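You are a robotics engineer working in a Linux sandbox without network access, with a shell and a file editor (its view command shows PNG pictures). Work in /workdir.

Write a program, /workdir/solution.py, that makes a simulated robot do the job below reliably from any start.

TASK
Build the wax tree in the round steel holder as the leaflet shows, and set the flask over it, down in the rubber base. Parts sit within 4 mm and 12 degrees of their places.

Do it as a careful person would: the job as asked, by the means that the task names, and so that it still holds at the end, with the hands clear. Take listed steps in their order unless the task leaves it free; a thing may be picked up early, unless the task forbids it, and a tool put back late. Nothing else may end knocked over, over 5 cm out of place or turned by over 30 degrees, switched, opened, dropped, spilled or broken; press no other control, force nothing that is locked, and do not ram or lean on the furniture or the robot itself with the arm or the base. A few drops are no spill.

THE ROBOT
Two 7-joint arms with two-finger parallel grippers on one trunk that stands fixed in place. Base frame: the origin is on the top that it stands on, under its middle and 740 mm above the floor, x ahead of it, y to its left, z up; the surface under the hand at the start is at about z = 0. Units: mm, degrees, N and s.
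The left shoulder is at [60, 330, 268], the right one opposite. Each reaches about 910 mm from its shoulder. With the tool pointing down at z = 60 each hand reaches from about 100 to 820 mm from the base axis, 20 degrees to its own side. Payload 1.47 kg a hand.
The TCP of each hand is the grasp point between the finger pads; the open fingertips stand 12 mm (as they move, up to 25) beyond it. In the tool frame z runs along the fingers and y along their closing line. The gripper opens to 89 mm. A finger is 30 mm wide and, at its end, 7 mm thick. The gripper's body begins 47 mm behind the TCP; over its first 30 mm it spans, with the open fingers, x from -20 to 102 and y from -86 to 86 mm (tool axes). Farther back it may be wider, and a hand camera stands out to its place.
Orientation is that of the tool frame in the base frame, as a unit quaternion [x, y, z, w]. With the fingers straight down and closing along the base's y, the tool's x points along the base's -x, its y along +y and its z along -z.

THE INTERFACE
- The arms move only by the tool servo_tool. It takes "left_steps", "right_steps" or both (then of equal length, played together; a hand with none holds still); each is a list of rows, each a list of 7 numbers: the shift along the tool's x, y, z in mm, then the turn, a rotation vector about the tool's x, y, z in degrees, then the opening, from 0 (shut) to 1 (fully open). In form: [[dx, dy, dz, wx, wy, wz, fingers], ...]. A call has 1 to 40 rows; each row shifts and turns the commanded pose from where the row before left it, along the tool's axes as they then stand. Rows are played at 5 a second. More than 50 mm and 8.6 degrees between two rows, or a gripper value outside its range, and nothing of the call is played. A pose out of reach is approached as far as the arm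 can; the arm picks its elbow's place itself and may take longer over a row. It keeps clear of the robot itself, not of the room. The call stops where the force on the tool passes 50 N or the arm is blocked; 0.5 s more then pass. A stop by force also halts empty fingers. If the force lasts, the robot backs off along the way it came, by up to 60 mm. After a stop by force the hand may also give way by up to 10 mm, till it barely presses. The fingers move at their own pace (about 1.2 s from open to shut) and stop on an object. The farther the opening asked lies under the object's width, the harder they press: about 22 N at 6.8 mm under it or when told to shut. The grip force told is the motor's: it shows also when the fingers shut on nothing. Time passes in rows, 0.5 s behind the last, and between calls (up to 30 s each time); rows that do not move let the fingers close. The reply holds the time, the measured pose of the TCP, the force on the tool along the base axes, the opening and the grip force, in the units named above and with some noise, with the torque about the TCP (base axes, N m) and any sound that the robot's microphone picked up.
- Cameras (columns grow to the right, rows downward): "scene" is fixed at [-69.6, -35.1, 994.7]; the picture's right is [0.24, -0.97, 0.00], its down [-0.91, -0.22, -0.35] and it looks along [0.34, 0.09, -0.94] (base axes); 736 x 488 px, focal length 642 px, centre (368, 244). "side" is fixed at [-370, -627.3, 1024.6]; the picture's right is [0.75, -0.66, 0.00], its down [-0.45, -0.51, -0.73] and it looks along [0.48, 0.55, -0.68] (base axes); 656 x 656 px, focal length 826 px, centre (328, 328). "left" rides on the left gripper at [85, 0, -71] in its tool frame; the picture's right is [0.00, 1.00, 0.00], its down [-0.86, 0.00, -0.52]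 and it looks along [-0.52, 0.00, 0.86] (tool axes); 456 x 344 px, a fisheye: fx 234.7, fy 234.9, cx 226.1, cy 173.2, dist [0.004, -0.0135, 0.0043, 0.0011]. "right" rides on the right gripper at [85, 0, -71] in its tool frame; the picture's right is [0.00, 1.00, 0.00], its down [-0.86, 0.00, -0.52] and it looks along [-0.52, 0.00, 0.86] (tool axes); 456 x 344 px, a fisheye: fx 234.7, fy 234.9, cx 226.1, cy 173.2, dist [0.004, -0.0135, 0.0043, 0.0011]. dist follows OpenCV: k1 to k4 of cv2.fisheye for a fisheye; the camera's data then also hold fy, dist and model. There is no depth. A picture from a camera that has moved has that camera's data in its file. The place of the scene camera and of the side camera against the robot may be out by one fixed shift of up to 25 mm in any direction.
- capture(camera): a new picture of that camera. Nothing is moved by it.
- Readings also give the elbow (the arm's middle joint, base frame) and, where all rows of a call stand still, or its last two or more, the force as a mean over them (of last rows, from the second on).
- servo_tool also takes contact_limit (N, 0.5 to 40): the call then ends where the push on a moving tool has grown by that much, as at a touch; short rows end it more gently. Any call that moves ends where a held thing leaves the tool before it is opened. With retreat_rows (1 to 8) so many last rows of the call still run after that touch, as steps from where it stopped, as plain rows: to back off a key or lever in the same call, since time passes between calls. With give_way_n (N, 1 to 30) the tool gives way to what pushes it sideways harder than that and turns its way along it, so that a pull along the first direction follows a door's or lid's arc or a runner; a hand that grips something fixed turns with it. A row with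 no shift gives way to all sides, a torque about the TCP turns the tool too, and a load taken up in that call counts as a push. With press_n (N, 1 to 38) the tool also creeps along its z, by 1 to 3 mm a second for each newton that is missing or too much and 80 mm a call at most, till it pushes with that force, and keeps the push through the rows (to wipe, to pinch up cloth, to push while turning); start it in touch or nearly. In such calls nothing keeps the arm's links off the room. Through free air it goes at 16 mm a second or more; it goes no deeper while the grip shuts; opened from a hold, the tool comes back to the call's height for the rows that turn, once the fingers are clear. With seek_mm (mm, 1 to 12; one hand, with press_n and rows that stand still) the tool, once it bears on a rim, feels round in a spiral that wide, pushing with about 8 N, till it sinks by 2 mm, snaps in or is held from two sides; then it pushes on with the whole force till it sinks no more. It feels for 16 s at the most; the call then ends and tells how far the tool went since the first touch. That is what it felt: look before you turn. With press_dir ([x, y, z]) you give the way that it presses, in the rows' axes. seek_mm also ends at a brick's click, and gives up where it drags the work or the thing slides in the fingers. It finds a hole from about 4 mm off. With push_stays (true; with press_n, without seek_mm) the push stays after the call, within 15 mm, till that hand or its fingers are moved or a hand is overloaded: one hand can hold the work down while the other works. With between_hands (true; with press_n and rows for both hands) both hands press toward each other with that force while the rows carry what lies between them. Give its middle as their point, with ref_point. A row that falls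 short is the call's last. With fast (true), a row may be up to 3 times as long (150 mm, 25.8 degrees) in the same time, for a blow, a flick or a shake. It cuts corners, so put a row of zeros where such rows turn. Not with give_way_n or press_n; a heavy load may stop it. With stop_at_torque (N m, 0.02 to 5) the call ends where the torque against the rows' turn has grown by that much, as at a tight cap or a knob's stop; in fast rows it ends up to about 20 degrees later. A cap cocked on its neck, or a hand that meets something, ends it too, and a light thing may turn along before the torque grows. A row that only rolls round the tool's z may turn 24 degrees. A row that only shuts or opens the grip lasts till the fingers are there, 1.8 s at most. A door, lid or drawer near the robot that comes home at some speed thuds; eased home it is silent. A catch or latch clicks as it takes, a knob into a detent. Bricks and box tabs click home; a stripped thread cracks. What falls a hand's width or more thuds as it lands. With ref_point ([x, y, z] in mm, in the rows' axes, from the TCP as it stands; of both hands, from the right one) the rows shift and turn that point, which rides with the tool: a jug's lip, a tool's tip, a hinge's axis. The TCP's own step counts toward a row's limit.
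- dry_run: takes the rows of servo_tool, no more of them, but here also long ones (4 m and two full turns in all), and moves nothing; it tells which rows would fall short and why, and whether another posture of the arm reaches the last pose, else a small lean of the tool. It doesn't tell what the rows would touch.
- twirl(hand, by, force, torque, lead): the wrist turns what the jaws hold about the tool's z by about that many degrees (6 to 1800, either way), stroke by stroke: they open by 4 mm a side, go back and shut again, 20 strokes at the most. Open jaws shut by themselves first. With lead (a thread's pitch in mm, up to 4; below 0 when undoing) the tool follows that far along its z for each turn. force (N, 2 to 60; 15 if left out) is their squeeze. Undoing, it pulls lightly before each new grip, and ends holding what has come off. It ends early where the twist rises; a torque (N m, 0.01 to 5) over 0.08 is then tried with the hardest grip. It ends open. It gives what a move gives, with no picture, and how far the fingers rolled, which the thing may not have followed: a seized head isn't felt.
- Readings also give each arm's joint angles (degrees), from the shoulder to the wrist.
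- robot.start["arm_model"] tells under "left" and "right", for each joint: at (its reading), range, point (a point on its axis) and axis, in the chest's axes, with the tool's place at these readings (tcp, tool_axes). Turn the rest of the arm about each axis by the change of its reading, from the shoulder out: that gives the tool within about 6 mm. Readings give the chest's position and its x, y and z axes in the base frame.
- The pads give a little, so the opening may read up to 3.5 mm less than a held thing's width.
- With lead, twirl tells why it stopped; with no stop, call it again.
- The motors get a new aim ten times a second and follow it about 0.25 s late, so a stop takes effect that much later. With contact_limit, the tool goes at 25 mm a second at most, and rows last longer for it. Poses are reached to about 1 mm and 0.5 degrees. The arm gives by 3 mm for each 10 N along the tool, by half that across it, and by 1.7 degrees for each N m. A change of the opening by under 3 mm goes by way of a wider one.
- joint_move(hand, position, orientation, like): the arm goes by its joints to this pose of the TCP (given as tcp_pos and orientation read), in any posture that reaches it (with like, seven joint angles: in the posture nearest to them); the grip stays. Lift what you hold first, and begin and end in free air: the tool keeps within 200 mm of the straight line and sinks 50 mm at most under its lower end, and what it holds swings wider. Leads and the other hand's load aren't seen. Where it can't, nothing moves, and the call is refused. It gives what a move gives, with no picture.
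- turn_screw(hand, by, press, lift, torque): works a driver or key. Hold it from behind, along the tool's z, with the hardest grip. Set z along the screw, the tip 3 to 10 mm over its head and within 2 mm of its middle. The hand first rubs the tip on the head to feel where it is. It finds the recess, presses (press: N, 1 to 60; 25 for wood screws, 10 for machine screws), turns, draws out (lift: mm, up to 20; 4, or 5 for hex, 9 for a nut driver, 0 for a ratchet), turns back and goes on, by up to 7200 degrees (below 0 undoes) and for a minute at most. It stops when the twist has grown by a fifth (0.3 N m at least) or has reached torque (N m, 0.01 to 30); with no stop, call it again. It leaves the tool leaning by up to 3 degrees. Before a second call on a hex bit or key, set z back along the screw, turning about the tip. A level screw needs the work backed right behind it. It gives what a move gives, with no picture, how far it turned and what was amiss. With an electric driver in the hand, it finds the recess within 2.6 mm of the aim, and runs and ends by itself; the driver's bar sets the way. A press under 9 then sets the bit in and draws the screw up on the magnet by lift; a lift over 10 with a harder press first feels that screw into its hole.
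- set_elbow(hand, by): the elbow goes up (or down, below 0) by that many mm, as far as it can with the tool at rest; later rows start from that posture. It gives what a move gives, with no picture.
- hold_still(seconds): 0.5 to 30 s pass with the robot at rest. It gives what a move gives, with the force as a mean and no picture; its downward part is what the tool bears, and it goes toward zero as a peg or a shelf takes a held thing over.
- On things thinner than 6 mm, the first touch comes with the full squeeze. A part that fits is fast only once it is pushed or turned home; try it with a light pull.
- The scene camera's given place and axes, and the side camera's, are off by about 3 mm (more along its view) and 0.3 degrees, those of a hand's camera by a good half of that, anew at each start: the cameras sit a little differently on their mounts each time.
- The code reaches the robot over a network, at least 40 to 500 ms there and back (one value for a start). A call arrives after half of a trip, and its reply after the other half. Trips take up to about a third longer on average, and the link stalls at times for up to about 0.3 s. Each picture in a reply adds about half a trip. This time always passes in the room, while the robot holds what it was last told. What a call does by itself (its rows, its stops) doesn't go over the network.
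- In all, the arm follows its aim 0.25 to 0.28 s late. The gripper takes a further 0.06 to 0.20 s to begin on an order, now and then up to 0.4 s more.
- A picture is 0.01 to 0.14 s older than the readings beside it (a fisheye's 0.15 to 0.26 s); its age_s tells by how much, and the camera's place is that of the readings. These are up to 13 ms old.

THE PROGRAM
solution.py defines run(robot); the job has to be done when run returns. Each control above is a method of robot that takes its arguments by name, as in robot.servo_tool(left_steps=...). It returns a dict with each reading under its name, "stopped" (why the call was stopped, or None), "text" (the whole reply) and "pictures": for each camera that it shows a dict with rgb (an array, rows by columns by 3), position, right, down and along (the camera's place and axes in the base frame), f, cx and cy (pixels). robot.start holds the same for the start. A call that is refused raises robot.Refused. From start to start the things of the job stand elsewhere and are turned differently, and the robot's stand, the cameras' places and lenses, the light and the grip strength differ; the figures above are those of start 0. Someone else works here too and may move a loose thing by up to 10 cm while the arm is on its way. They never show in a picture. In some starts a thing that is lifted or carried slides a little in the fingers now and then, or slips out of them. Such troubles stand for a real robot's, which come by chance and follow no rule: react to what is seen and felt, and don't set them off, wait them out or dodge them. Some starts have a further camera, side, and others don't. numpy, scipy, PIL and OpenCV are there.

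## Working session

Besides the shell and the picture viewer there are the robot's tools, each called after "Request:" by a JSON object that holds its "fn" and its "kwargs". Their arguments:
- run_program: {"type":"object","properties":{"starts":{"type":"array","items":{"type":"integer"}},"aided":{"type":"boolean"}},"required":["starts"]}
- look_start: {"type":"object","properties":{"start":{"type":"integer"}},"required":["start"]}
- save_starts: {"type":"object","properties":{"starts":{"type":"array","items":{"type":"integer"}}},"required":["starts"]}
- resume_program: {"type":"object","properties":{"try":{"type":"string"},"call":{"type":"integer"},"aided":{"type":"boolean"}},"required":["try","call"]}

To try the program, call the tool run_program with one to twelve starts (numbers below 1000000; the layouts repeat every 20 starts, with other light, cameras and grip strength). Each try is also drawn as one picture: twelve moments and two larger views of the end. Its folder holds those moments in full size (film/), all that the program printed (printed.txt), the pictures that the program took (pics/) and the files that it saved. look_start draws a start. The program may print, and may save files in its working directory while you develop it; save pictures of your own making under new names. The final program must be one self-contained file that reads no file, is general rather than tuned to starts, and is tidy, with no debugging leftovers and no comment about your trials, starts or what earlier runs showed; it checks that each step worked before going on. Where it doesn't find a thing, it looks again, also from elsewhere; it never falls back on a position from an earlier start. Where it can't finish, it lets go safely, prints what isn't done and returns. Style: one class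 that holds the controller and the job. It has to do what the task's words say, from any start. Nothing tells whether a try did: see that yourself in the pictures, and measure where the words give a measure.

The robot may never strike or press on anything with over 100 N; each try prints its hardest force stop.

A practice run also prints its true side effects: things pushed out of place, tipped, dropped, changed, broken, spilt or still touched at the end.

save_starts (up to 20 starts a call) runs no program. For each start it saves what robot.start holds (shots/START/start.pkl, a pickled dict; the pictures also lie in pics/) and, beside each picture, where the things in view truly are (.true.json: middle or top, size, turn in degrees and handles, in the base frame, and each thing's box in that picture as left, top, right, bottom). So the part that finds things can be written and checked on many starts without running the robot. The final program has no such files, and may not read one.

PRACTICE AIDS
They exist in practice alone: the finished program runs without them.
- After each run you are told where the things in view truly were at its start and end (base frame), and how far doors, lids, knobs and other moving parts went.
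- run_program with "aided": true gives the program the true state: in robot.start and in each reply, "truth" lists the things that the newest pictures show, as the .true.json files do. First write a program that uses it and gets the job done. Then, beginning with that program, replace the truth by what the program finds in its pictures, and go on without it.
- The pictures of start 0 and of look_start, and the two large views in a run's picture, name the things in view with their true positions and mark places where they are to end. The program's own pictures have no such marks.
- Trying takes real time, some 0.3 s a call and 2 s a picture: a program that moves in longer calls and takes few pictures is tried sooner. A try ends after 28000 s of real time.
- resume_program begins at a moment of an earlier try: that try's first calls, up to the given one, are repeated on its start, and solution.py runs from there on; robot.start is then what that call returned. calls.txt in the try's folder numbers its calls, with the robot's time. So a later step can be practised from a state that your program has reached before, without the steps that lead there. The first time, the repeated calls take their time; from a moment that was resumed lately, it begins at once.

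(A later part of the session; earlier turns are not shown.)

View /workdir/v/l.png

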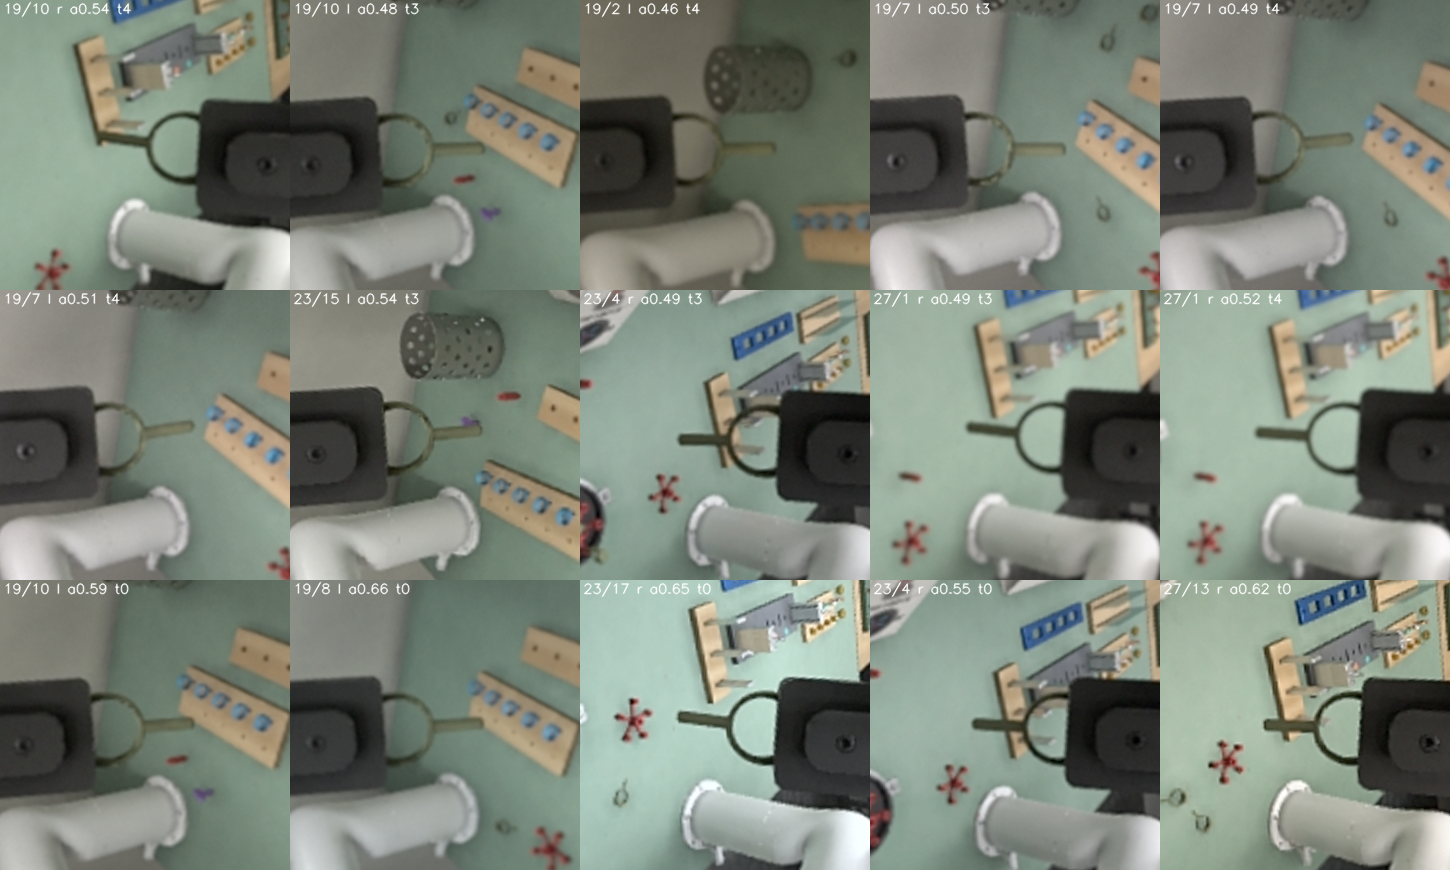

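```bash
cd /workdir && wc src/* && cp -r src src_c9 && cat src/1_geometry.py src/2_shapes.py src/2b_holds.py src/3_vision.py
```

```text
   200   1195   7855 src/1_geometry.py
   147    967   6697 src/2_shapes.py
   105    798   5595 src/2b_holds.py
   323   2151  16310 src/3_vision.py
   256   1552  12994 src/4_motion.py
   184   1283  10627 src/5_stock.py
   239   1476  12638 src/6_look.py
   176   1388  10696 src/7_plan.py
   243   1218  11525 src/8_handle.py
   136    622   5820 src/9_job.py
  2009  12650 100757 total
"""Builds the wax tree in the steel holder and sets the flask over it.

Lengths are in mm, angles in degrees, poses are 4 x 4 matrices in the base frame.
"""
import contextlib
import itertools
from types import SimpleNamespace

import cv2
import numpy as np
from scipy.ndimage import gaussian_filter1d
from scipy.sparse.csgraph import dijkstra
from scipy.spatial import cKDTree
from scipy.spatial.transform import Rotation

# ---------------------------------------------------------------- geometry

X, Y, Z = np.eye(3)
DOWN = np.diag([-1.0, 1, -1])
norm, inv = np.linalg.norm, np.linalg.inv


def axis_turn(i, j, degrees):
    a = np.radians(degrees)
    R = np.zeros(np.shape(a) + (3, 3))
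    R[..., 3 - i - j, 3 - i - j] = 1
    R[..., i, i] = R[..., j, j] = np.cos(a)
    R[..., j, i], R[..., i, j] = np.sin(a), -np.sin(a)
    return R


def rx(degrees):
    return axis_turn(1, 2, degrees)


def ry(degrees):
    return axis_turn(2, 0, degrees)


def rz(degrees):
    return axis_turn(0, 1, degrees)


def turn(vector):
    return Rotation.from_rotvec(vector, degrees=True).as_matrix()


def turn_vector(R):
    return Rotation.from_matrix(R).as_rotvec(degrees=True)


def pose(R=np.eye(3), p=(0, 0, 0)):
    T = np.zeros(np.shape(R)[:-2] + (4, 4))
    T[..., :3, :3], T[..., :3, 3], T[..., 3, 3] = R, p, 1
    return T


def shifted(T, by):
    return pose(T[:3, :3], T[:3, 3] + by)


def apply(T, points):
    return np.asarray(points, float) @ T[:3, :3].T + T[:3, 3]


def wrap(degrees, period=360):
    return (degrees + period / 2) % period - period / 2


def heading(vector):
    return np.degrees(np.arctan2(vector[1], vector[0]))


def angle(a, b):
    return np.degrees(np.arccos(np.clip(a @ b / norm(a) / norm(b), -1, 1)))


def alike(A, B, shift, spin):
    return norm(A[:3, 3] - B[:3, 3]) < shift and norm(turn_vector(A[:3, :3].T @ B[:3, :3])) < spin


def tool_axes(yaw, tilt=0):
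    """Fingers down, the camera looking towards yaw; a tilt swings the fingers that way."""
    return rz(yaw) @ ry(-tilt) @ DOWN


# ---------------------------------------------------------------- the arms

HANDS = ("left", "right")
OTHER = {"left": "right", "right": "left"}
MIRROR = {"left": np.diag([1.0, -1, 1]), "right": np.eye(3)}
SHOULDER, UPPER_ARM = np.array([60, -330, 268.0]), np.array([52.5, 0, 293])
FOREARM, WRIST = np.array([-77.5, 0, 342.5]), np.array([-76, 0, 246.8])
FLANGE = np.diag([-1.0, -1, 1])
LOW = np.array([-175, -116, -175, -3, -175, -95, -175])
HIGH = np.array([175, 118, 175, 181, 175, 178, 175])
EASY, EASY_SPAN = np.array([0, 0, 0, 100, 0, 55, 0]), np.array([110, 85, 110, 68, 130, 95, 155])
# The camera of a parked arm sees what the other arm holds up: along the closing line, and across it.
PARKED = np.array([0.0, -12, 2, 100, 33, 100, -15])
SHOWN = np.array([[36.0, -4, 4, 95, 15, 62, 55], [36, -4, 4, 95, 15, 62, 145]])
# The feet of the camera mast and of the arms, and the mast's overhanging plate.
MAST_PLATE = np.array([[(-110, -28, 98), (74, 28, 122)]])
FOOTPRINTS = [(0, 0, 60), (60, 330, 70), (60, -330, 70)]
# Balls that cover the right arm: link, centre in the link's frame, radius. Link 0 is its foot, link 6 the hand.
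BALLS = np.array([
    (0, 16, 0, -208, 63), (0, 16, 0, -160, 63), (0, 16, 0, -112, 63), (0, 0, 0, -60, 52),
    (0, 0, 0, 0, 54), (1, 0, 95, 0, 48), (1, 0, 95, 55, 48), (1, 0, 80, 110, 48),
    (1, 0, 0, 130, 48), (1, 0, 0, 180, 48), (2, 26, 0, 240, 48), (2, 52, 0, 293, 48),
    (3, 0, -90, 0, 46), (3, -77, -90, 0, 46), (3, -77, -50, 77, 45), (3, -77, 0, 127, 45),
    (4, 0, 0, -165, 44), (4, 0, -30, -120, 40), (4, 0, -65, -70, 34), (4, 0, -75, 0, 36),
    (5, 0, 0, 0, 45), (5, -5, 45, 0, 42), (5, -76, 15, -15, 46), (5, -76, 0, 35, 44),
    (5, -76, 0, 80, 42), (6, -10, 0, -115, 52), (6, 0, 35, -65, 38), (6, 0, -35, -65, 38),
    (6, 0, 0, 3, 36), (6, 50, 0, -105, 18), (6, 88, 0, -76, 22)], float)
LINK, RADIUS = BALLS[:, 0].astype(int), BALLS[:, 4]
FINGERS = (LINK == 6) & (BALLS[:, 3] > 0)
# The shoulder and the upper arm bulge beyond their balls, and keep farther from a wall.
WALL_RADIUS = RADIUS + np.select([(LINK == 1) & (BALLS[:, 2] > 0), LINK < 3], [55, 27], 0)


def forward(hand, q):
    """The tool poses and the centres of the covering balls for rows of joint angles."""
    q = np.atleast_2d(q)
    R, frames = np.eye(3), []
    for k, about in enumerate((rz, ry, rz, ry, rz, ry, rz)):
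        R = R @ about(q[:, k])
        frames.append(R)
    frames[0], frames[6] = rz(np.zeros(len(q))), R @ FLANGE
    shoulder = np.tile(SHOULDER, (len(q), 1))
    elbow = shoulder + frames[2] @ UPPER_ARM
    wrist = elbow + frames[3] @ FOREARM
    tcp = wrist + frames[5] @ WRIST
    origins = np.array([shoulder, shoulder, shoulder, elbow, wrist, wrist, tcp])
    centres = np.einsum("bnij,bj->nbi", np.array(frames)[LINK], BALLS[:, 1:4])
    M = MIRROR[hand]
    return pose(M @ frames[6] @ M, tcp @ M), (centres + origins[LINK].swapaxes(0, 1)) @ M


def inverse(hand, T, spare=4):
    """All postures for a tool pose, in steps of the last joint, that keep off the joint limits."""
    M = MIRROR[hand]
    q7 = np.arange(-171.0, 172, 1.5)
    R6 = M @ T[:3, :3] @ M @ FLANGE @ rz(-q7)
    reach = M @ T[:3, 3] - R6 @ WRIST - SHOULDER
    a, b = norm(UPPER_ARM), norm(FOREARM)
    bend = ((reach ** 2).sum(1) - a * a - b * b) / (2 * a * b)
    ok = abs(bend) < 0.985
    q7, R6, reach = q7[ok], R6[ok], reach[ok]
    q4 = np.degrees(np.arccos(bend[ok])) + angle(UPPER_ARM, FOREARM)
    w4, w6 = ry(-q4) @ UPPER_ARM + FOREARM, np.einsum("nji,nj->ni", R6, reach)
    with np.errstate(invalid="ignore"):
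        spread = np.arccos(w4[:, 2] / np.hypot(w6[:, 0], w6[:, 2]))
    found = []
    for wrist_side, shoulder_side in itertools.product((1, -1), repeat=2):
        q6 = wrap(np.degrees(wrist_side * spread - np.arctan2(w6[:, 0], w6[:, 2])))
        q5 = wrap(heading(w4.T) - heading(np.einsum("nij,nj->in", ry(q6), w6)))
        R3 = R6 @ ry(-q6) @ rz(-q5) @ ry(-q4)
        q1 = heading(shoulder_side * R3[:, :2, 2].T)
        q2 = shoulder_side * np.degrees(np.arccos(np.clip(R3[:, 2, 2], -1, 1)))
        q3 = heading(shoulder_side * (R3[:, 2, :2] * [-1, 1]).T)
        found.append(np.stack([q1, q2, q3, q4, q5, q6, q7], 1))
    q = np.concatenate(found)
    return q[((q > LOW + spare) & (q < HIGH - spare)).all(1)]


def finger_reach(opening):
    """How far the fingertips stand beyond the TCP."""
    return np.interp(opening, [0, 8, 22, 44.6, 66.6, 89], [24.8, 25.4, 25.3, 23.6, 19.7, 12.2])


def hand_boxes(opening):
    """Boxes (lowest and highest corner, tool frame) that cover the hand; the first four are fingers."""
    h, t = opening / 2, finger_reach(opening)
    side = np.array([[(-15, h, t - 40), (15, h + 7, t)],
                     [(-8.5, h + 7, t - 40), (8.5, h + 13.5, t - 9.5)],
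                     [(-14, h + 1, -50), (14, h + 20, t - 40)],
                     [(-9, h + 13, -88), (9, 56 + 0.7 * h, t - 55)]])
    mirrored = np.sort(side * [1, -1, 1], axis=1)
    body = np.array([[(-24, -52, -85), (29, 52, -46)], [(-38, -52, -165), (38, 52, -85)],
                     [(-57, -19, -145), (-30, 19, -82)], [(29, -7, -130), (78, 7, -80)],
                     [(70, -13, -95), (107, 13, -58)]])
    return np.concatenate([side[:2], mirrored[:2], side[2:], mirrored[2:], body])


def corners(boxes):
    picks = np.array(list(itertools.product((0, 1), repeat=3)))
    return np.asarray(boxes, float)[..., picks, [0, 1, 2]]


def bounds(points):
    return np.array([[points.min(0), points.max(0)]])


def box_gaps(boxes, points):
    """For each box the distance to the nearest point, below 0 where one lies inside."""
    if not len(points):
        return np.full(len(boxes), 99.0)
    d = np.maximum(boxes[:, None, 0] - points, points - boxes[:, None, 1])
    return (norm(np.maximum(d, 0), axis=2) + np.minimum(d.max(2), 0)).min(1)


# ---------------------------------------------------------------- the things

def circle(r, z, x=0.0, n=24):
    a = np.linspace(0, 2 * np.pi, n, endpoint=False)
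    return np.stack([x + r * np.cos(a), r * np.sin(a), np.full(n, z)], 1)


def lathe(profile, x=0.0, n=20):
    return np.concatenate([circle(r, z, x, n) for r, z in profile])


def turned_skin(profile, step, x=0.0):
    """Points on the surface that a profile of (radius, height) sweeps out."""
    rings = []
    for a, b in zip(profile, profile[1:]):
        for r, z in np.linspace(a, b, int(norm(np.subtract(a, b)) / step) + 2):
            rings.append(circle(r, z, x, int(2 * np.pi * r / step) + 1))
    return np.concatenate(rings)


def box_skin(low, high, step):
    """Points on the top and the sides of a box."""
    axes = [np.linspace(a, b, int((b - a) / step) + 2) for a, b in zip(low, high)]
    P = np.stack(np.meshgrid(*axes), -1).reshape(-1, 3)
    return P[(P[:, :2] == low[:2]).any(1) | (P == high).any(1)]


def shape(colour, hulls, skin, middle, period=0, rims=()):
    """A model: convex pieces, surface points, the height of its middle, its turn symmetry."""
    ends = np.cumsum([0] + [len(piece) for piece in (*hulls, *rims)])
    pieces = [np.arange(a, b) for a, b in zip(ends, ends[1:])]
    points = np.concatenate([*hulls, *rims])
    boxes = np.concatenate([bounds(np.concatenate(part)) for part in (hulls[:-1], hulls[-1:]) if part])
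    return SimpleNamespace(
        colour=colour, points=points, boxes=boxes + [[-1], [1]], hulls=pieces[:len(hulls)], rims=pieces[len(hulls):],
        skin=np.concatenate(skin), middle=middle * Z, period=period,
        size=norm(points - middle * Z, axis=1).max(), height=points[:, 2].max())


def trunk_shape(length):
    pin = [(2.7, 0), (3.5, 0.8), (3.5, length - 0.8), (2.7, length)]
    body = [(5.95, 7.8), (5.95, length - 7.8)]
    skin = turned_skin(pin[:2] + body + pin[2:] + [(0, length)], 2.5)
    return shape("red", [lathe(pin), lathe(body)], [skin], length / 2)


def runner_shape():
    hub, socket = [(7.5, 0), (7.5, 18)], [(5.15, 0), (5.15, 10.6)]
    arm = lathe([(2.85, 5), (2.85, 26)], n=8)[:, ::-1] + 2.45 * Z
    hulls, skin = [lathe(hub)], [turned_skin(hub + [(4, 18)], 3)]
    for R in rz(72 * np.arange(5)):
        hulls += [lathe(socket, SOCKET_CIRCLE) @ R.T, arm @ R.T]
        skin += [turned_skin(socket + [(3, 10.6)], 3, SOCKET_CIRCLE) @ R.T,
                 box_skin((9, -2, 2.5), (23, 2, 5.3), 4) @ R.T]
    return shape("red", hulls, skin, 6, period=72)


def ring_cut(kind, a):
    """A ring's outer radius and half width at an angle from its top."""
    return [np.interp(abs(a), [0, 15, 30, 45, 60, 90, 180], row) for row in RINGS[kind][2:]]


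def ring_shape(kind, colour):
    """A ring in the plane y = 0, on a stem."""
    (centre, inner, _, _), cuts = RINGS[kind], []
    for a in np.linspace(-180, 180, 25):
        r, w = ring_cut(kind, a)
        cut = [(0, s * y, z) for s in (1, -1)
               for y, z in ((w - 0.4, inner), (w, (inner + r) / 2), (w - 1.2, r))]
        cuts.append(cut @ ry(a).T + centre * Z)
    stem = [(1.3, 0), (2, 0.7), (2, centre - inner - 0.5)]
    hulls = [np.concatenate(cuts[k:k + 2]) for k in range(24)] + [lathe(stem, n=10)]
    return shape(colour, hulls, cuts + [turned_skin(stem, 2.5)], centre, period=180)


def heart_shape():
    pin, collar = [(2.7, 0), (3.4, 0.7), (3.4, 8)], [(4.9, 7.8), (4.9, 9.3), (3.4, 15)]
    hulls = [lathe(pin), lathe(collar)]
    for side in (1, -1):
        lobe = np.vstack([circle(5.93, 0, 5.9 * side, 16)[:, [0, 2, 1]] + 30.1 * Z,
                          [(2.5, 0, 16), (-2.5, 0, 16)]])
        hulls.append(np.vstack([lobe + 2.9 * Y, lobe - 2.9 * Y]))
    skin = hulls[2:] + [turned_skin(pin + collar, 2.5), box_skin((-6, -2.9, 22), (6, 2.9, 33), 3)]
    return shape("purple", hulls, skin, 22, period=180)


def rack_shape(x, y):
    box = (-x, -y, 0), (x, y, 14.2)
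    return shape("wood", [corners(box)], [box_skin(*box, 3.5)], 14, period=180)


def holder_shape():
    lug = (-11, -83.6, 0), (11, 83.6, 4.6)
    skin = [turned_skin([(63.8, 0), (63.8, 10.1), (58.5, 10.1), (57, 4), (0, 4)], 3),
            box_skin(*lug, 3.5)]
    skin += [turned_skin([(4.5, 7), (0, 7)], 3) + 74 * side * Y for side in (1, -1)]
    return shape("steel", [lathe([(63.8, 0), (63.8, 10.1)], n=72), corners(lug)], skin, 7, 180)


def base_shape():
    profile = [(55.9, 0), (55.9, 19), (51, 19), (51, 5), (8, 5), (8, 16), (4, 16)]
    return shape("black", [lathe(profile[:2], n=72)], [turned_skin(profile, 4)], 10)


def flask_shape():
    wall = [(50, 0), (50, 130)]
    skin = [turned_skin(wall, 5), circle(48, 130, n=60)]
    return shape("grey", [lathe(wall, n=72)], skin, 65, rims=[circle(49, 130, n=72)])


SOCKET_CIRCLE = 29.0
# The rings: height of the centre, inner radius, and outer radii and half widths from top to stem.
RINGS = {"signet": (27, 9.55, [13.3, 13.9, 14.2, 13.5, 12.3, 11.6, 11.25], [5.25, 5.1, 4.8, 4.1, 3.3, 2.5, 2.4]),
         "band": (26.5, 9, [11.6] * 7, [4.4] * 7)}
SHAPES = {
    "holder": holder_shape(), "base": base_shape(), "flask": flask_shape(),
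    "rack": rack_shape(39.2, 101), "block": rack_shape(24.5, 61),
    "short trunk": trunk_shape(27), "long trunk": trunk_shape(45),
    "runner": runner_shape(), "heart": heart_shape(),
    "signet": ring_shape("signet", "olive"), "band": ring_shape("band", "blue")}
COUNTS = {kind: 1 for kind in SHAPES} | {"signet": 5, "band": 5, "runner": 2}
ROUND = {"holder": (63.8, 10), "base": (55.9, 19), "flask": (49, 130)}
# The lean of each part's axis when it lies on its side.
LYING = {"signet": 85, "band": 90, "heart": 95, "short trunk": 90, "long trunk": 90}
# How far a fit may shift and turn a thing: at rest, in any attitude, on its pin, rocking on its pin.
FLAT, FREE = [4, 4, 0.01, 0.01, 0.01, 10], [3, 3, 3, 10, 10, 10]
SEATED, ROCKING = [1, 1, 0.01, 0.01, 0.01, 6], [1, 1, 0.3, 6, 6, 6]
# The same between the pads, which close along y: held by flat faces, round the axis, by its edges.
BY_FACES, BY_SHAFT, BY_EDGES = [2, 0.15, 2, 0.3, 2, 0.3], [2, 0.15, 2, 0.3, 2, 8], [2, 0.5, 2, 3, 6, 3]
# Where the small wooden block is screwed down, from the holder.
BLOCK_PLACE = np.array([55.2, 164.8, 0])
# The mouths of the rack's holes, and the height at which a ring stands in one.
RACK_HOLES, IN_RACK = np.array([(x, y, 14.2) for x in (-20, 20) for y in range(-80, 81, 40)]), 6.3


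def new_thing(kind, T, fixed=False):
    return SimpleNamespace(kind=kind, T=T, fixed=fixed, score=0, leans=False, views=[], hold=None)


def middle_of(thing):
    return apply(thing.T, SHAPES[thing.kind].middle)


def skin_of(thing):
    return apply(thing.T, SHAPES[thing.kind].skin)



# ---------------------------------------------------------------- grips and seats
< truncated lines 362-488 >
...th[:, 0] * smooth[:, 2])
    mat = np.median(smooth[green > np.percentile(green, 80)], axis=0)
    return SimpleNamespace(
        hand=hand, screens=screens, camera=camera, maps={}, open=None,
        focal=np.array([picture["f"], picture["fy"]]), dist=tuple(picture["dist"]),
        centre=np.array([picture["cx"], picture["cy"]]), colour=(rgb / mat).astype(np.float32))


def seen_from(view, T):
    """The same view in the frame to which T leads."""
    screens = [(T @ S, boxes) for S, boxes in view.screens]
    return SimpleNamespace(**vars(view) | {"camera": T @ view.camera, "screens": screens})


def behind(view, T, boxes):
    """The same view without what these boxes hide."""
    return SimpleNamespace(**vars(view) | {"screens": [*view.screens, (T, boxes)], "open": None})


def stretch(view, t):
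    (k1, k2, k3, k4), s = view.dist, t * t
    return 1 + s * (k1 + s * (k2 + s * (k3 + s * k4)))


def project(view, points):
    P = (points - view.camera[:3, 3]) @ view.camera[:3, :3]
    r = np.hypot(P[..., :1], P[..., 1:2]) + 1e-9
    t = np.minimum(np.arctan2(r, P[..., 2:]), 1.5)
    return view.centre + view.focal * P[..., :2] * (t * stretch(view, t) / r)


def sight_lines(view, pixels):
    xy = (np.asarray(pixels, float) - view.centre) / view.focal
    t = d = norm(xy, axis=-1, keepdims=True) + 1e-9
    for _ in range(5):
        t = d / stretch(view, t)
    return np.concatenate([xy / d * np.sin(t), np.cos(t)], -1) @ view.camera[:3, :3].T


def at_height(view, pixel, z):
    eye, line = view.camera[:3, 3], sight_lines(view, pixel)
    return eye + line * (z - eye[2]) / min(line[2], -0.05)


def sample(image, pixels, how=cv2.INTER_LINEAR):
    pixels = np.asarray(pixels, np.float32)
    return cv2.remap(image, pixels[..., 0], pixels[..., 1], how)


def hidden(eye, points, T, boxes):
    """Which points lie behind boxes that stand at T."""
    lines = T[:3, :3].T @ (points - eye).T + 1e-9
    low, high = (boxes - (eye - T[:3, 3]) @ T[:3, :3]).transpose(1, 2, 0)[..., None] / lines[:, None]
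    enter, leave = np.minimum(low, high).max(0), np.maximum(low, high).min(0)
    return ((enter < leave) & (enter > 0) & (enter < 1)).any(0)


def in_sight(view, points, screens=()):
    """Which points lie inside the picture with nothing of the robot before them."""
    pixels = project(view, points)
    seen = ((pixels > 4) & (pixels < np.array(view.colour.shape[1::-1]) - 5)).all(1)
    seen &= norm(pixels - view.centre, axis=1) < 228
    for screen in (*view.screens, *screens):
        seen &= ~hidden(view.camera[:3, 3], points, *screen)
    return seen


def open_area(view):
    """The pixels that show the table rather than a hand."""
    if view.open is None:
        height, width = view.colour.shape[:2]
        pixels = np.stack(np.meshgrid(np.arange(2, width, 4), np.arange(2, height, 4)), -1)
        lines = sight_lines(view, pixels.reshape(-1, 2))
        far = view.camera[:3, 3] + lines * view.camera[2, 3] / np.maximum(-lines[:, 2:], 0.2)
        seen = in_sight(view, far).reshape(pixels.shape[:2]).astype(np.uint8)
        view.open = cv2.resize(cv2.erode(seen, np.ones((3, 3))), (width, height)) > 0
    return view.open


def silhouette(model, pixels, margin):
    """The model's area in four times the picture's fineness, its corner, and the hulls' borders."""
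    corner = np.floor(pixels.min(0)) - margin
    width, height = (np.ceil(pixels.max(0)) + margin + 1 - corner).astype(int)
    mask, borders = np.zeros((4 * height, 4 * width), np.uint8), []
    fine = np.round(((pixels - corner) * 4 + 1.5) * 16).astype(np.int32)
    for hull in model.hulls:
        borders.append(hull[cv2.convexHull(fine[hull], returnPoints=False)[:, 0]])
        cv2.fillConvexPoly(mask, fine[borders[-1]], 1, cv2.LINE_8, 4)
    return mask, corner, borders


def outline(view, model, T):
    """Model points on the visible outline, and the outward direction in the picture at each."""
    pixels = project(view, apply(T, model.points))
    mask, corner, borders = silhouette(model, pixels, 4)
    a = np.concatenate(borders + model.rims)
    b = np.concatenate([np.append(k[1:], k[0]) for k in borders + model.rims])
    sides = pixels[b] - pixels[a]
    lengths = norm(sides, axis=1) + 1e-9
    way = np.concatenate([[0], np.cumsum(lengths)])
    stops = np.arange(0.75, way[-1], 1.5)
    k = np.searchsorted(way, stops) - 1
    share = ((stops - way[k]) / lengths[k])[:, None]
    normals = sides[k, ::-1] * [1, -1] / lengths[k, None]
    outer = np.ones(len(k), bool)
    for out in (0.6, 2):
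        probe = (pixels[a[k]] + sides[k] * share + out * normals - corner) * 4 + 2
        outer &= mask[probe[:, 1].astype(int), probe[:, 0].astype(int)] == 0
    outer |= k >= sum(map(len, borders))
    points = (model.points[a[k]] * (1 - share) + model.points[b[k]] * share)[outer]
    seen = in_sight(view, apply(T, points))
    return points[seen], normals[outer][seen]


def edge_offsets(view, pixels, normals, reach, colour):
    """How far along each normal the picture shows the thing's edge, and how clearly."""
    s = np.arange(-reach - 2, reach + 2.1, 0.5)
    profiles = sample(view.colour, pixels[:, None] + s[:, None] * normals[:, None], cv2.INTER_CUBIC)
    slopes = 2 * gaussian_filter1d(profiles, 1.2, axis=1, order=1)
    if colour in COLOURS:
        contrast = profiles[:, -4:].mean(1) - COLOURS[colour]
        slope = np.einsum("nsc,nc->ns", slopes, contrast) / (norm(contrast, axis=1)[:, None] + 0.15)
    elif colour == "steel" and reach >= 3:
        # Bare metal has many edges of light; only its border with the mat is one of hue.
        green = np.log(profiles.clip(0.05)) @ [-0.5, 1, -0.5]
        slope = 4 * gaussian_filter1d(green, 1.6, axis=1, order=1)
    else:
        slope = norm(slopes, axis=2)
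    k = (slope * np.exp(-0.5 * (s / reach) ** 2))[:, 4:-4].argmax(1) + 4
    rows = np.arange(len(k))
    for _ in range(2):
        k += (slope[rows, k + 1] > slope[rows, k]).astype(int) - (slope[rows, k - 1] > slope[rows, k])
    before, peak, after = slope[rows, k - 1], slope[rows, k], slope[rows, k + 1]
    bend = np.minimum(before - 2 * peak + after, -1e-6)
    return s[k] + 0.5 * np.clip(0.5 * (before - after) / bend, -1, 1), np.clip(peak / 0.1, 0, 1) ** 2


def edge_equations(view, thing, reach):
    """Linear equations for a shift and turn of the thing and of the camera, from its edges."""
    model = SHAPES[thing.kind]
    points, normals = outline(view, model, thing.T)
    if len(points) < 12:
        return None
    P = apply(thing.T, points)
    pixels = project(view, P)
    offsets, weights = edge_offsets(view, pixels, normals, reach, model.colour)
    G = ((project(view, P + 0.1 * np.eye(3)[:, None]) - pixels) * normals).sum(2).T / 0.1
    by_thing = np.hstack([G, np.radians(np.cross(P - apply(thing.T, model.middle), G))])
    G, P = G @ view.camera[:3, :3], apply(inv(view.camera), P)
    return by_thing, -np.hstack([G, np.radians(np.cross(P, G))]), offsets, weights


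def fit(things, views, slacks, reaches=(3, 2, 1.5, 1.5), cameras=()):
    """Moves the things, each within its slack, so that their outlines meet the pictures' edges.

    The mounts of the named cameras are fitted too; their corrections are returned.
    """
    slack = np.concatenate([*slacks, *[[1.5] * 3 + [0.2] * 3] * len(cameras)])
    moved, mounts = np.zeros(len(slack)), {hand: np.eye(4) for hand in cameras}
    for reach in reaches:
        blocks = []
        for (k, thing), view in itertools.product(enumerate(things), views):
            equations = edge_equations(view, thing, reach)
            if equations:
                J = np.zeros((len(equations[2]), len(slack) // 6, 6))
                J[:, k] = equations[0]
                if view.hand in cameras:
                    J[:, len(things) + cameras.index(view.hand)] = equations[1]
                blocks.append((J.reshape(len(J), -1), *equations[2:]))
        if not blocks:
            break
        J, offsets, weights = map(np.concatenate, zip(*blocks))
        step = np.zeros(len(slack))
        for _ in range(4):
            w = weights / (1 + ((offsets - J @ step) / (reach / 3)) ** 2) / (reach / 2) ** 2
            step = np.linalg.solve(J.T * w @ J + np.diag(slack ** -2.0),
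                                   J.T @ (w * offsets) - moved / slack ** 2)
        moved += step
        steps = step.reshape(-1, 2, 3)
        for thing, (shift, spin) in zip(things, steps):
            middle = apply(thing.T, SHAPES[thing.kind].middle)
            thing.T = pose(turn(spin), middle + shift) @ shifted(thing.T, -middle)
        for hand, (shift, spin) in zip(cameras, steps[len(things):]):
            mounts[hand] = mounts[hand] @ pose(turn(spin), shift)
            for view in views:
                if view.hand == hand:
                    view.camera = view.camera @ pose(turn(spin), shift)
    return mounts


def agreement(views, thing):
    """The share of the thing's outline that lies on clear edges."""
    found = [e for e in (edge_equations(view, thing, 1.5) for view in views) if e]
    return np.mean([np.mean(e[3] * np.exp(-e[2] ** 2)) for e in found] or [0])


def best_fit(kind, starts, views, slack):
    """The pose that the views give a thing; the later starting poses serve where the first fits badly."""
    trials = []
    for T in starts:
        trial = new_thing(kind, T)
        fit([trial], views, [slack], (4, 3, 2, 1.5, 1.5))
        trials.append((agreement(views, trial) - 0.1 * bool(trials), trial.T))
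        if trials[0][0] > 0.5:
            break
    return max(trials, key=lambda trial: trial[0])[1]


def turns_of(thing):
    """Starting poses for a fit: a runner may have spun on its axis."""
    return [thing.T @ pose(rz(a)) for a in (0, 12, -12, 24, -24, 36)[:6 if thing.kind == "runner" else 1]]


def colour_map(view, colour):
    """For each pixel how far it shows the colour, from 0 to 1."""
    if not view.maps:
        red, green, blue = cv2.split(np.log(cv2.GaussianBlur(view.colour, (0, 0), 0.6) + 0.06))
        yellow = 0.585 * (red - green) - 0.81 * (blue - green)
        pink = 0.81 * (red - green) + 0.585 * (blue - green)
        olive, dark = (cv2.morphologyEx(cv2.GaussianBlur(m, (0, 0), 0.5), cv2.MORPH_TOPHAT,
                                        np.ones((19, 19))) for m in (np.maximum(yellow, -0.02), -blue))
        warm = ((yellow > 0.25) & (pink > 0.12) & (green > -1.5)).astype(np.uint8)
        warm = cv2.dilate(cv2.erode(warm, np.ones((3, 3))), np.ones((9, 9)))
        neutral = (0.2 - abs(yellow)) / 0.08
        tests = {
            "olive": [(olive - 0.025) / 0.07, (dark - 0.05) / 0.2, (0.3 - 0.24 * warm - pink) / 0.06,
                      (green + 2.1) / 0.4],
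            "red": [(pink - 0.28) / 0.2, yellow / 0.15, (red + 1.8) / 0.3],
            "purple": [(pink - 0.28) / 0.2, -yellow / 0.1, (blue + 1.6) / 0.3],
            "blue": [(-yellow - 0.1) / 0.2, (0.3 - pink) / 0.2, (blue + 1.6) / 0.3],
            "wood": [(yellow - 0.15) / 0.1, (pink - 0.03) / 0.08, (0.45 - pink) / 0.1],
            "black": [(pink - 0.03) / 0.1, (-0.2 - green) / 0.2, (0.4 - pink) / 0.1],
            "steel": [np.maximum(pink - 0.1, blue / 3 - 0.15) / 0.08, neutral, (green + 0.6) / 0.3],
            "grey": [pink / 0.06, neutral, (0.2 - green) / 0.3]}
        view.maps = {name: np.clip(np.min(test, axis=0), 0, 1).astype(np.float32)
                     for name, test in tests.items()}
        lit = np.min([(yellow - 0.13) / 0.06, (0.09 - pink) / 0.04, (green + 0.6) / 0.2], axis=0)
        view.maps["olive"] = np.maximum(view.maps["olive"], np.minimum(lit, 1))
    return view.maps[colour]


def find_circles(views, radius, z):
    """The likeliest centres of a level circle of edges."""
    grid = np.stack(np.meshgrid(np.arange(-20.0, 700, 2.5), np.arange(-480.0, 600, 2.5), [z]), -1)[:, :, 0]
    dy, dx = np.mgrid[-30:31, -30:31] * 2.5
    ring = np.exp(-0.5 * ((np.hypot(dx, dy) - radius) / 2.5) ** 2)
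    ring, twice = ring / ring.sum(), 2 * np.arctan2(dy, dx)
    sums = np.zeros((3, *grid.shape[:2]))
    for view in views:
        pixels = project(view, grid)
        image = cv2.GaussianBlur(sample(np.log(view.colour + 0.1), pixels), (0, 0), 0.8)
        valid = sample(open_area(view).astype(np.float32), pixels) > 0.99
        valid &= norm(grid - view.camera[:3, 3], axis=2) < 2.5 * (view.camera[2, 3] - z)
        gy, gx = np.gradient(image, axis=(0, 1))
        xx, xy, yy = (np.einsum("ijc,ijc->ij", a, b) for a, b in ((gx, gx), (gx, gy), (gy, gy)))
        sums += valid * np.array([xx - yy, 2 * xy, xx + yy + 0.003]) / (xx + yy + 0.003)
    votes = cv2.filter2D(sums[0], -1, ring * np.cos(twice)) + cv2.filter2D(sums[1], -1, ring * np.sin(twice))
    votes /= cv2.filter2D(sums[2], -1, ring) + 0.7
    peaks = (votes == cv2.dilate(votes, np.ones((15, 15)))) & (votes > 0.1)
    return grid[peaks][np.argsort(-votes[peaks])[:5]] * [1, 1, 0]


def likeness(view, kind, T, search=1):
    """How well a thing's area and its colour in the picture agree, and the pose where they do best."""
    model = SHAPES[kind]
    mask, corner, _ = silhouette(model, project(view, apply(T, model.points)), 4)
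    area = cv2.resize(mask.astype(np.float32), None, fx=0.25, fy=0.25, interpolation=cv2.INTER_AREA)
    around = cv2.dilate((area > 0.2).astype(np.float32), np.ones((3, 3)), iterations=3)
    area = cv2.GaussianBlur(area, (0, 0), 0.8)
    size = np.array(area.shape[::-1]) + 2 * search
    window = cv2.warpAffine(colour_map(view, model.colour), np.c_[np.eye(2), search - corner], size)
    both = cv2.matchTemplate(window, area, cv2.TM_CCORR)
    score = 2 * both / (cv2.matchTemplate(window ** 2, around, cv2.TM_CCORR) + (area ** 2).sum())
    _, best, _, at = cv2.minMaxLoc(score)
    middle = apply(T, model.middle)
    return best, shifted(T, at_height(view, project(view, middle) + at - search, middle[2]) - middle)


def dark_spot(view, place, reach):
    """The middle of the small hole near a place on a level face, or None."""
    steps = np.arange(-reach - 6, reach + 6.1, 0.25)
    grid = place + np.stack(np.meshgrid(steps, steps, [0]), -1)[:, :, 0]
    image = np.log(sample(view.colour[..., 0], project(view, grid), cv2.INTER_CUBIC).clip(0) + 0.1)
    depth = (cv2.GaussianBlur(image, (0, 0), 14) - cv2.GaussianBlur(image, (0, 0), 6))[24:-24, 24:-24]
    _, best, _, (column, row) = cv2.minMaxLoc(depth)
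    spot = grid[row + 24, column + 24]
    return spot if best > 0.1 and abs(spot - place).max() < reach else None


def covered(view, things, margin=0):
    """The pixels on which the things appear."""
    mask = np.zeros(view.colour.shape[:2], np.uint8)
    for thing in things:
        model = SHAPES[thing.kind]
        pixels = np.round(project(view, apply(thing.T, model.points))).astype(np.int32)
        for hull in model.hulls:
            cv2.fillConvexPoly(mask, cv2.convexHull(pixels[hull]), 1)
    return cv2.dilate(mask, np.ones((2 * margin + 1,) * 2)) > 0
```

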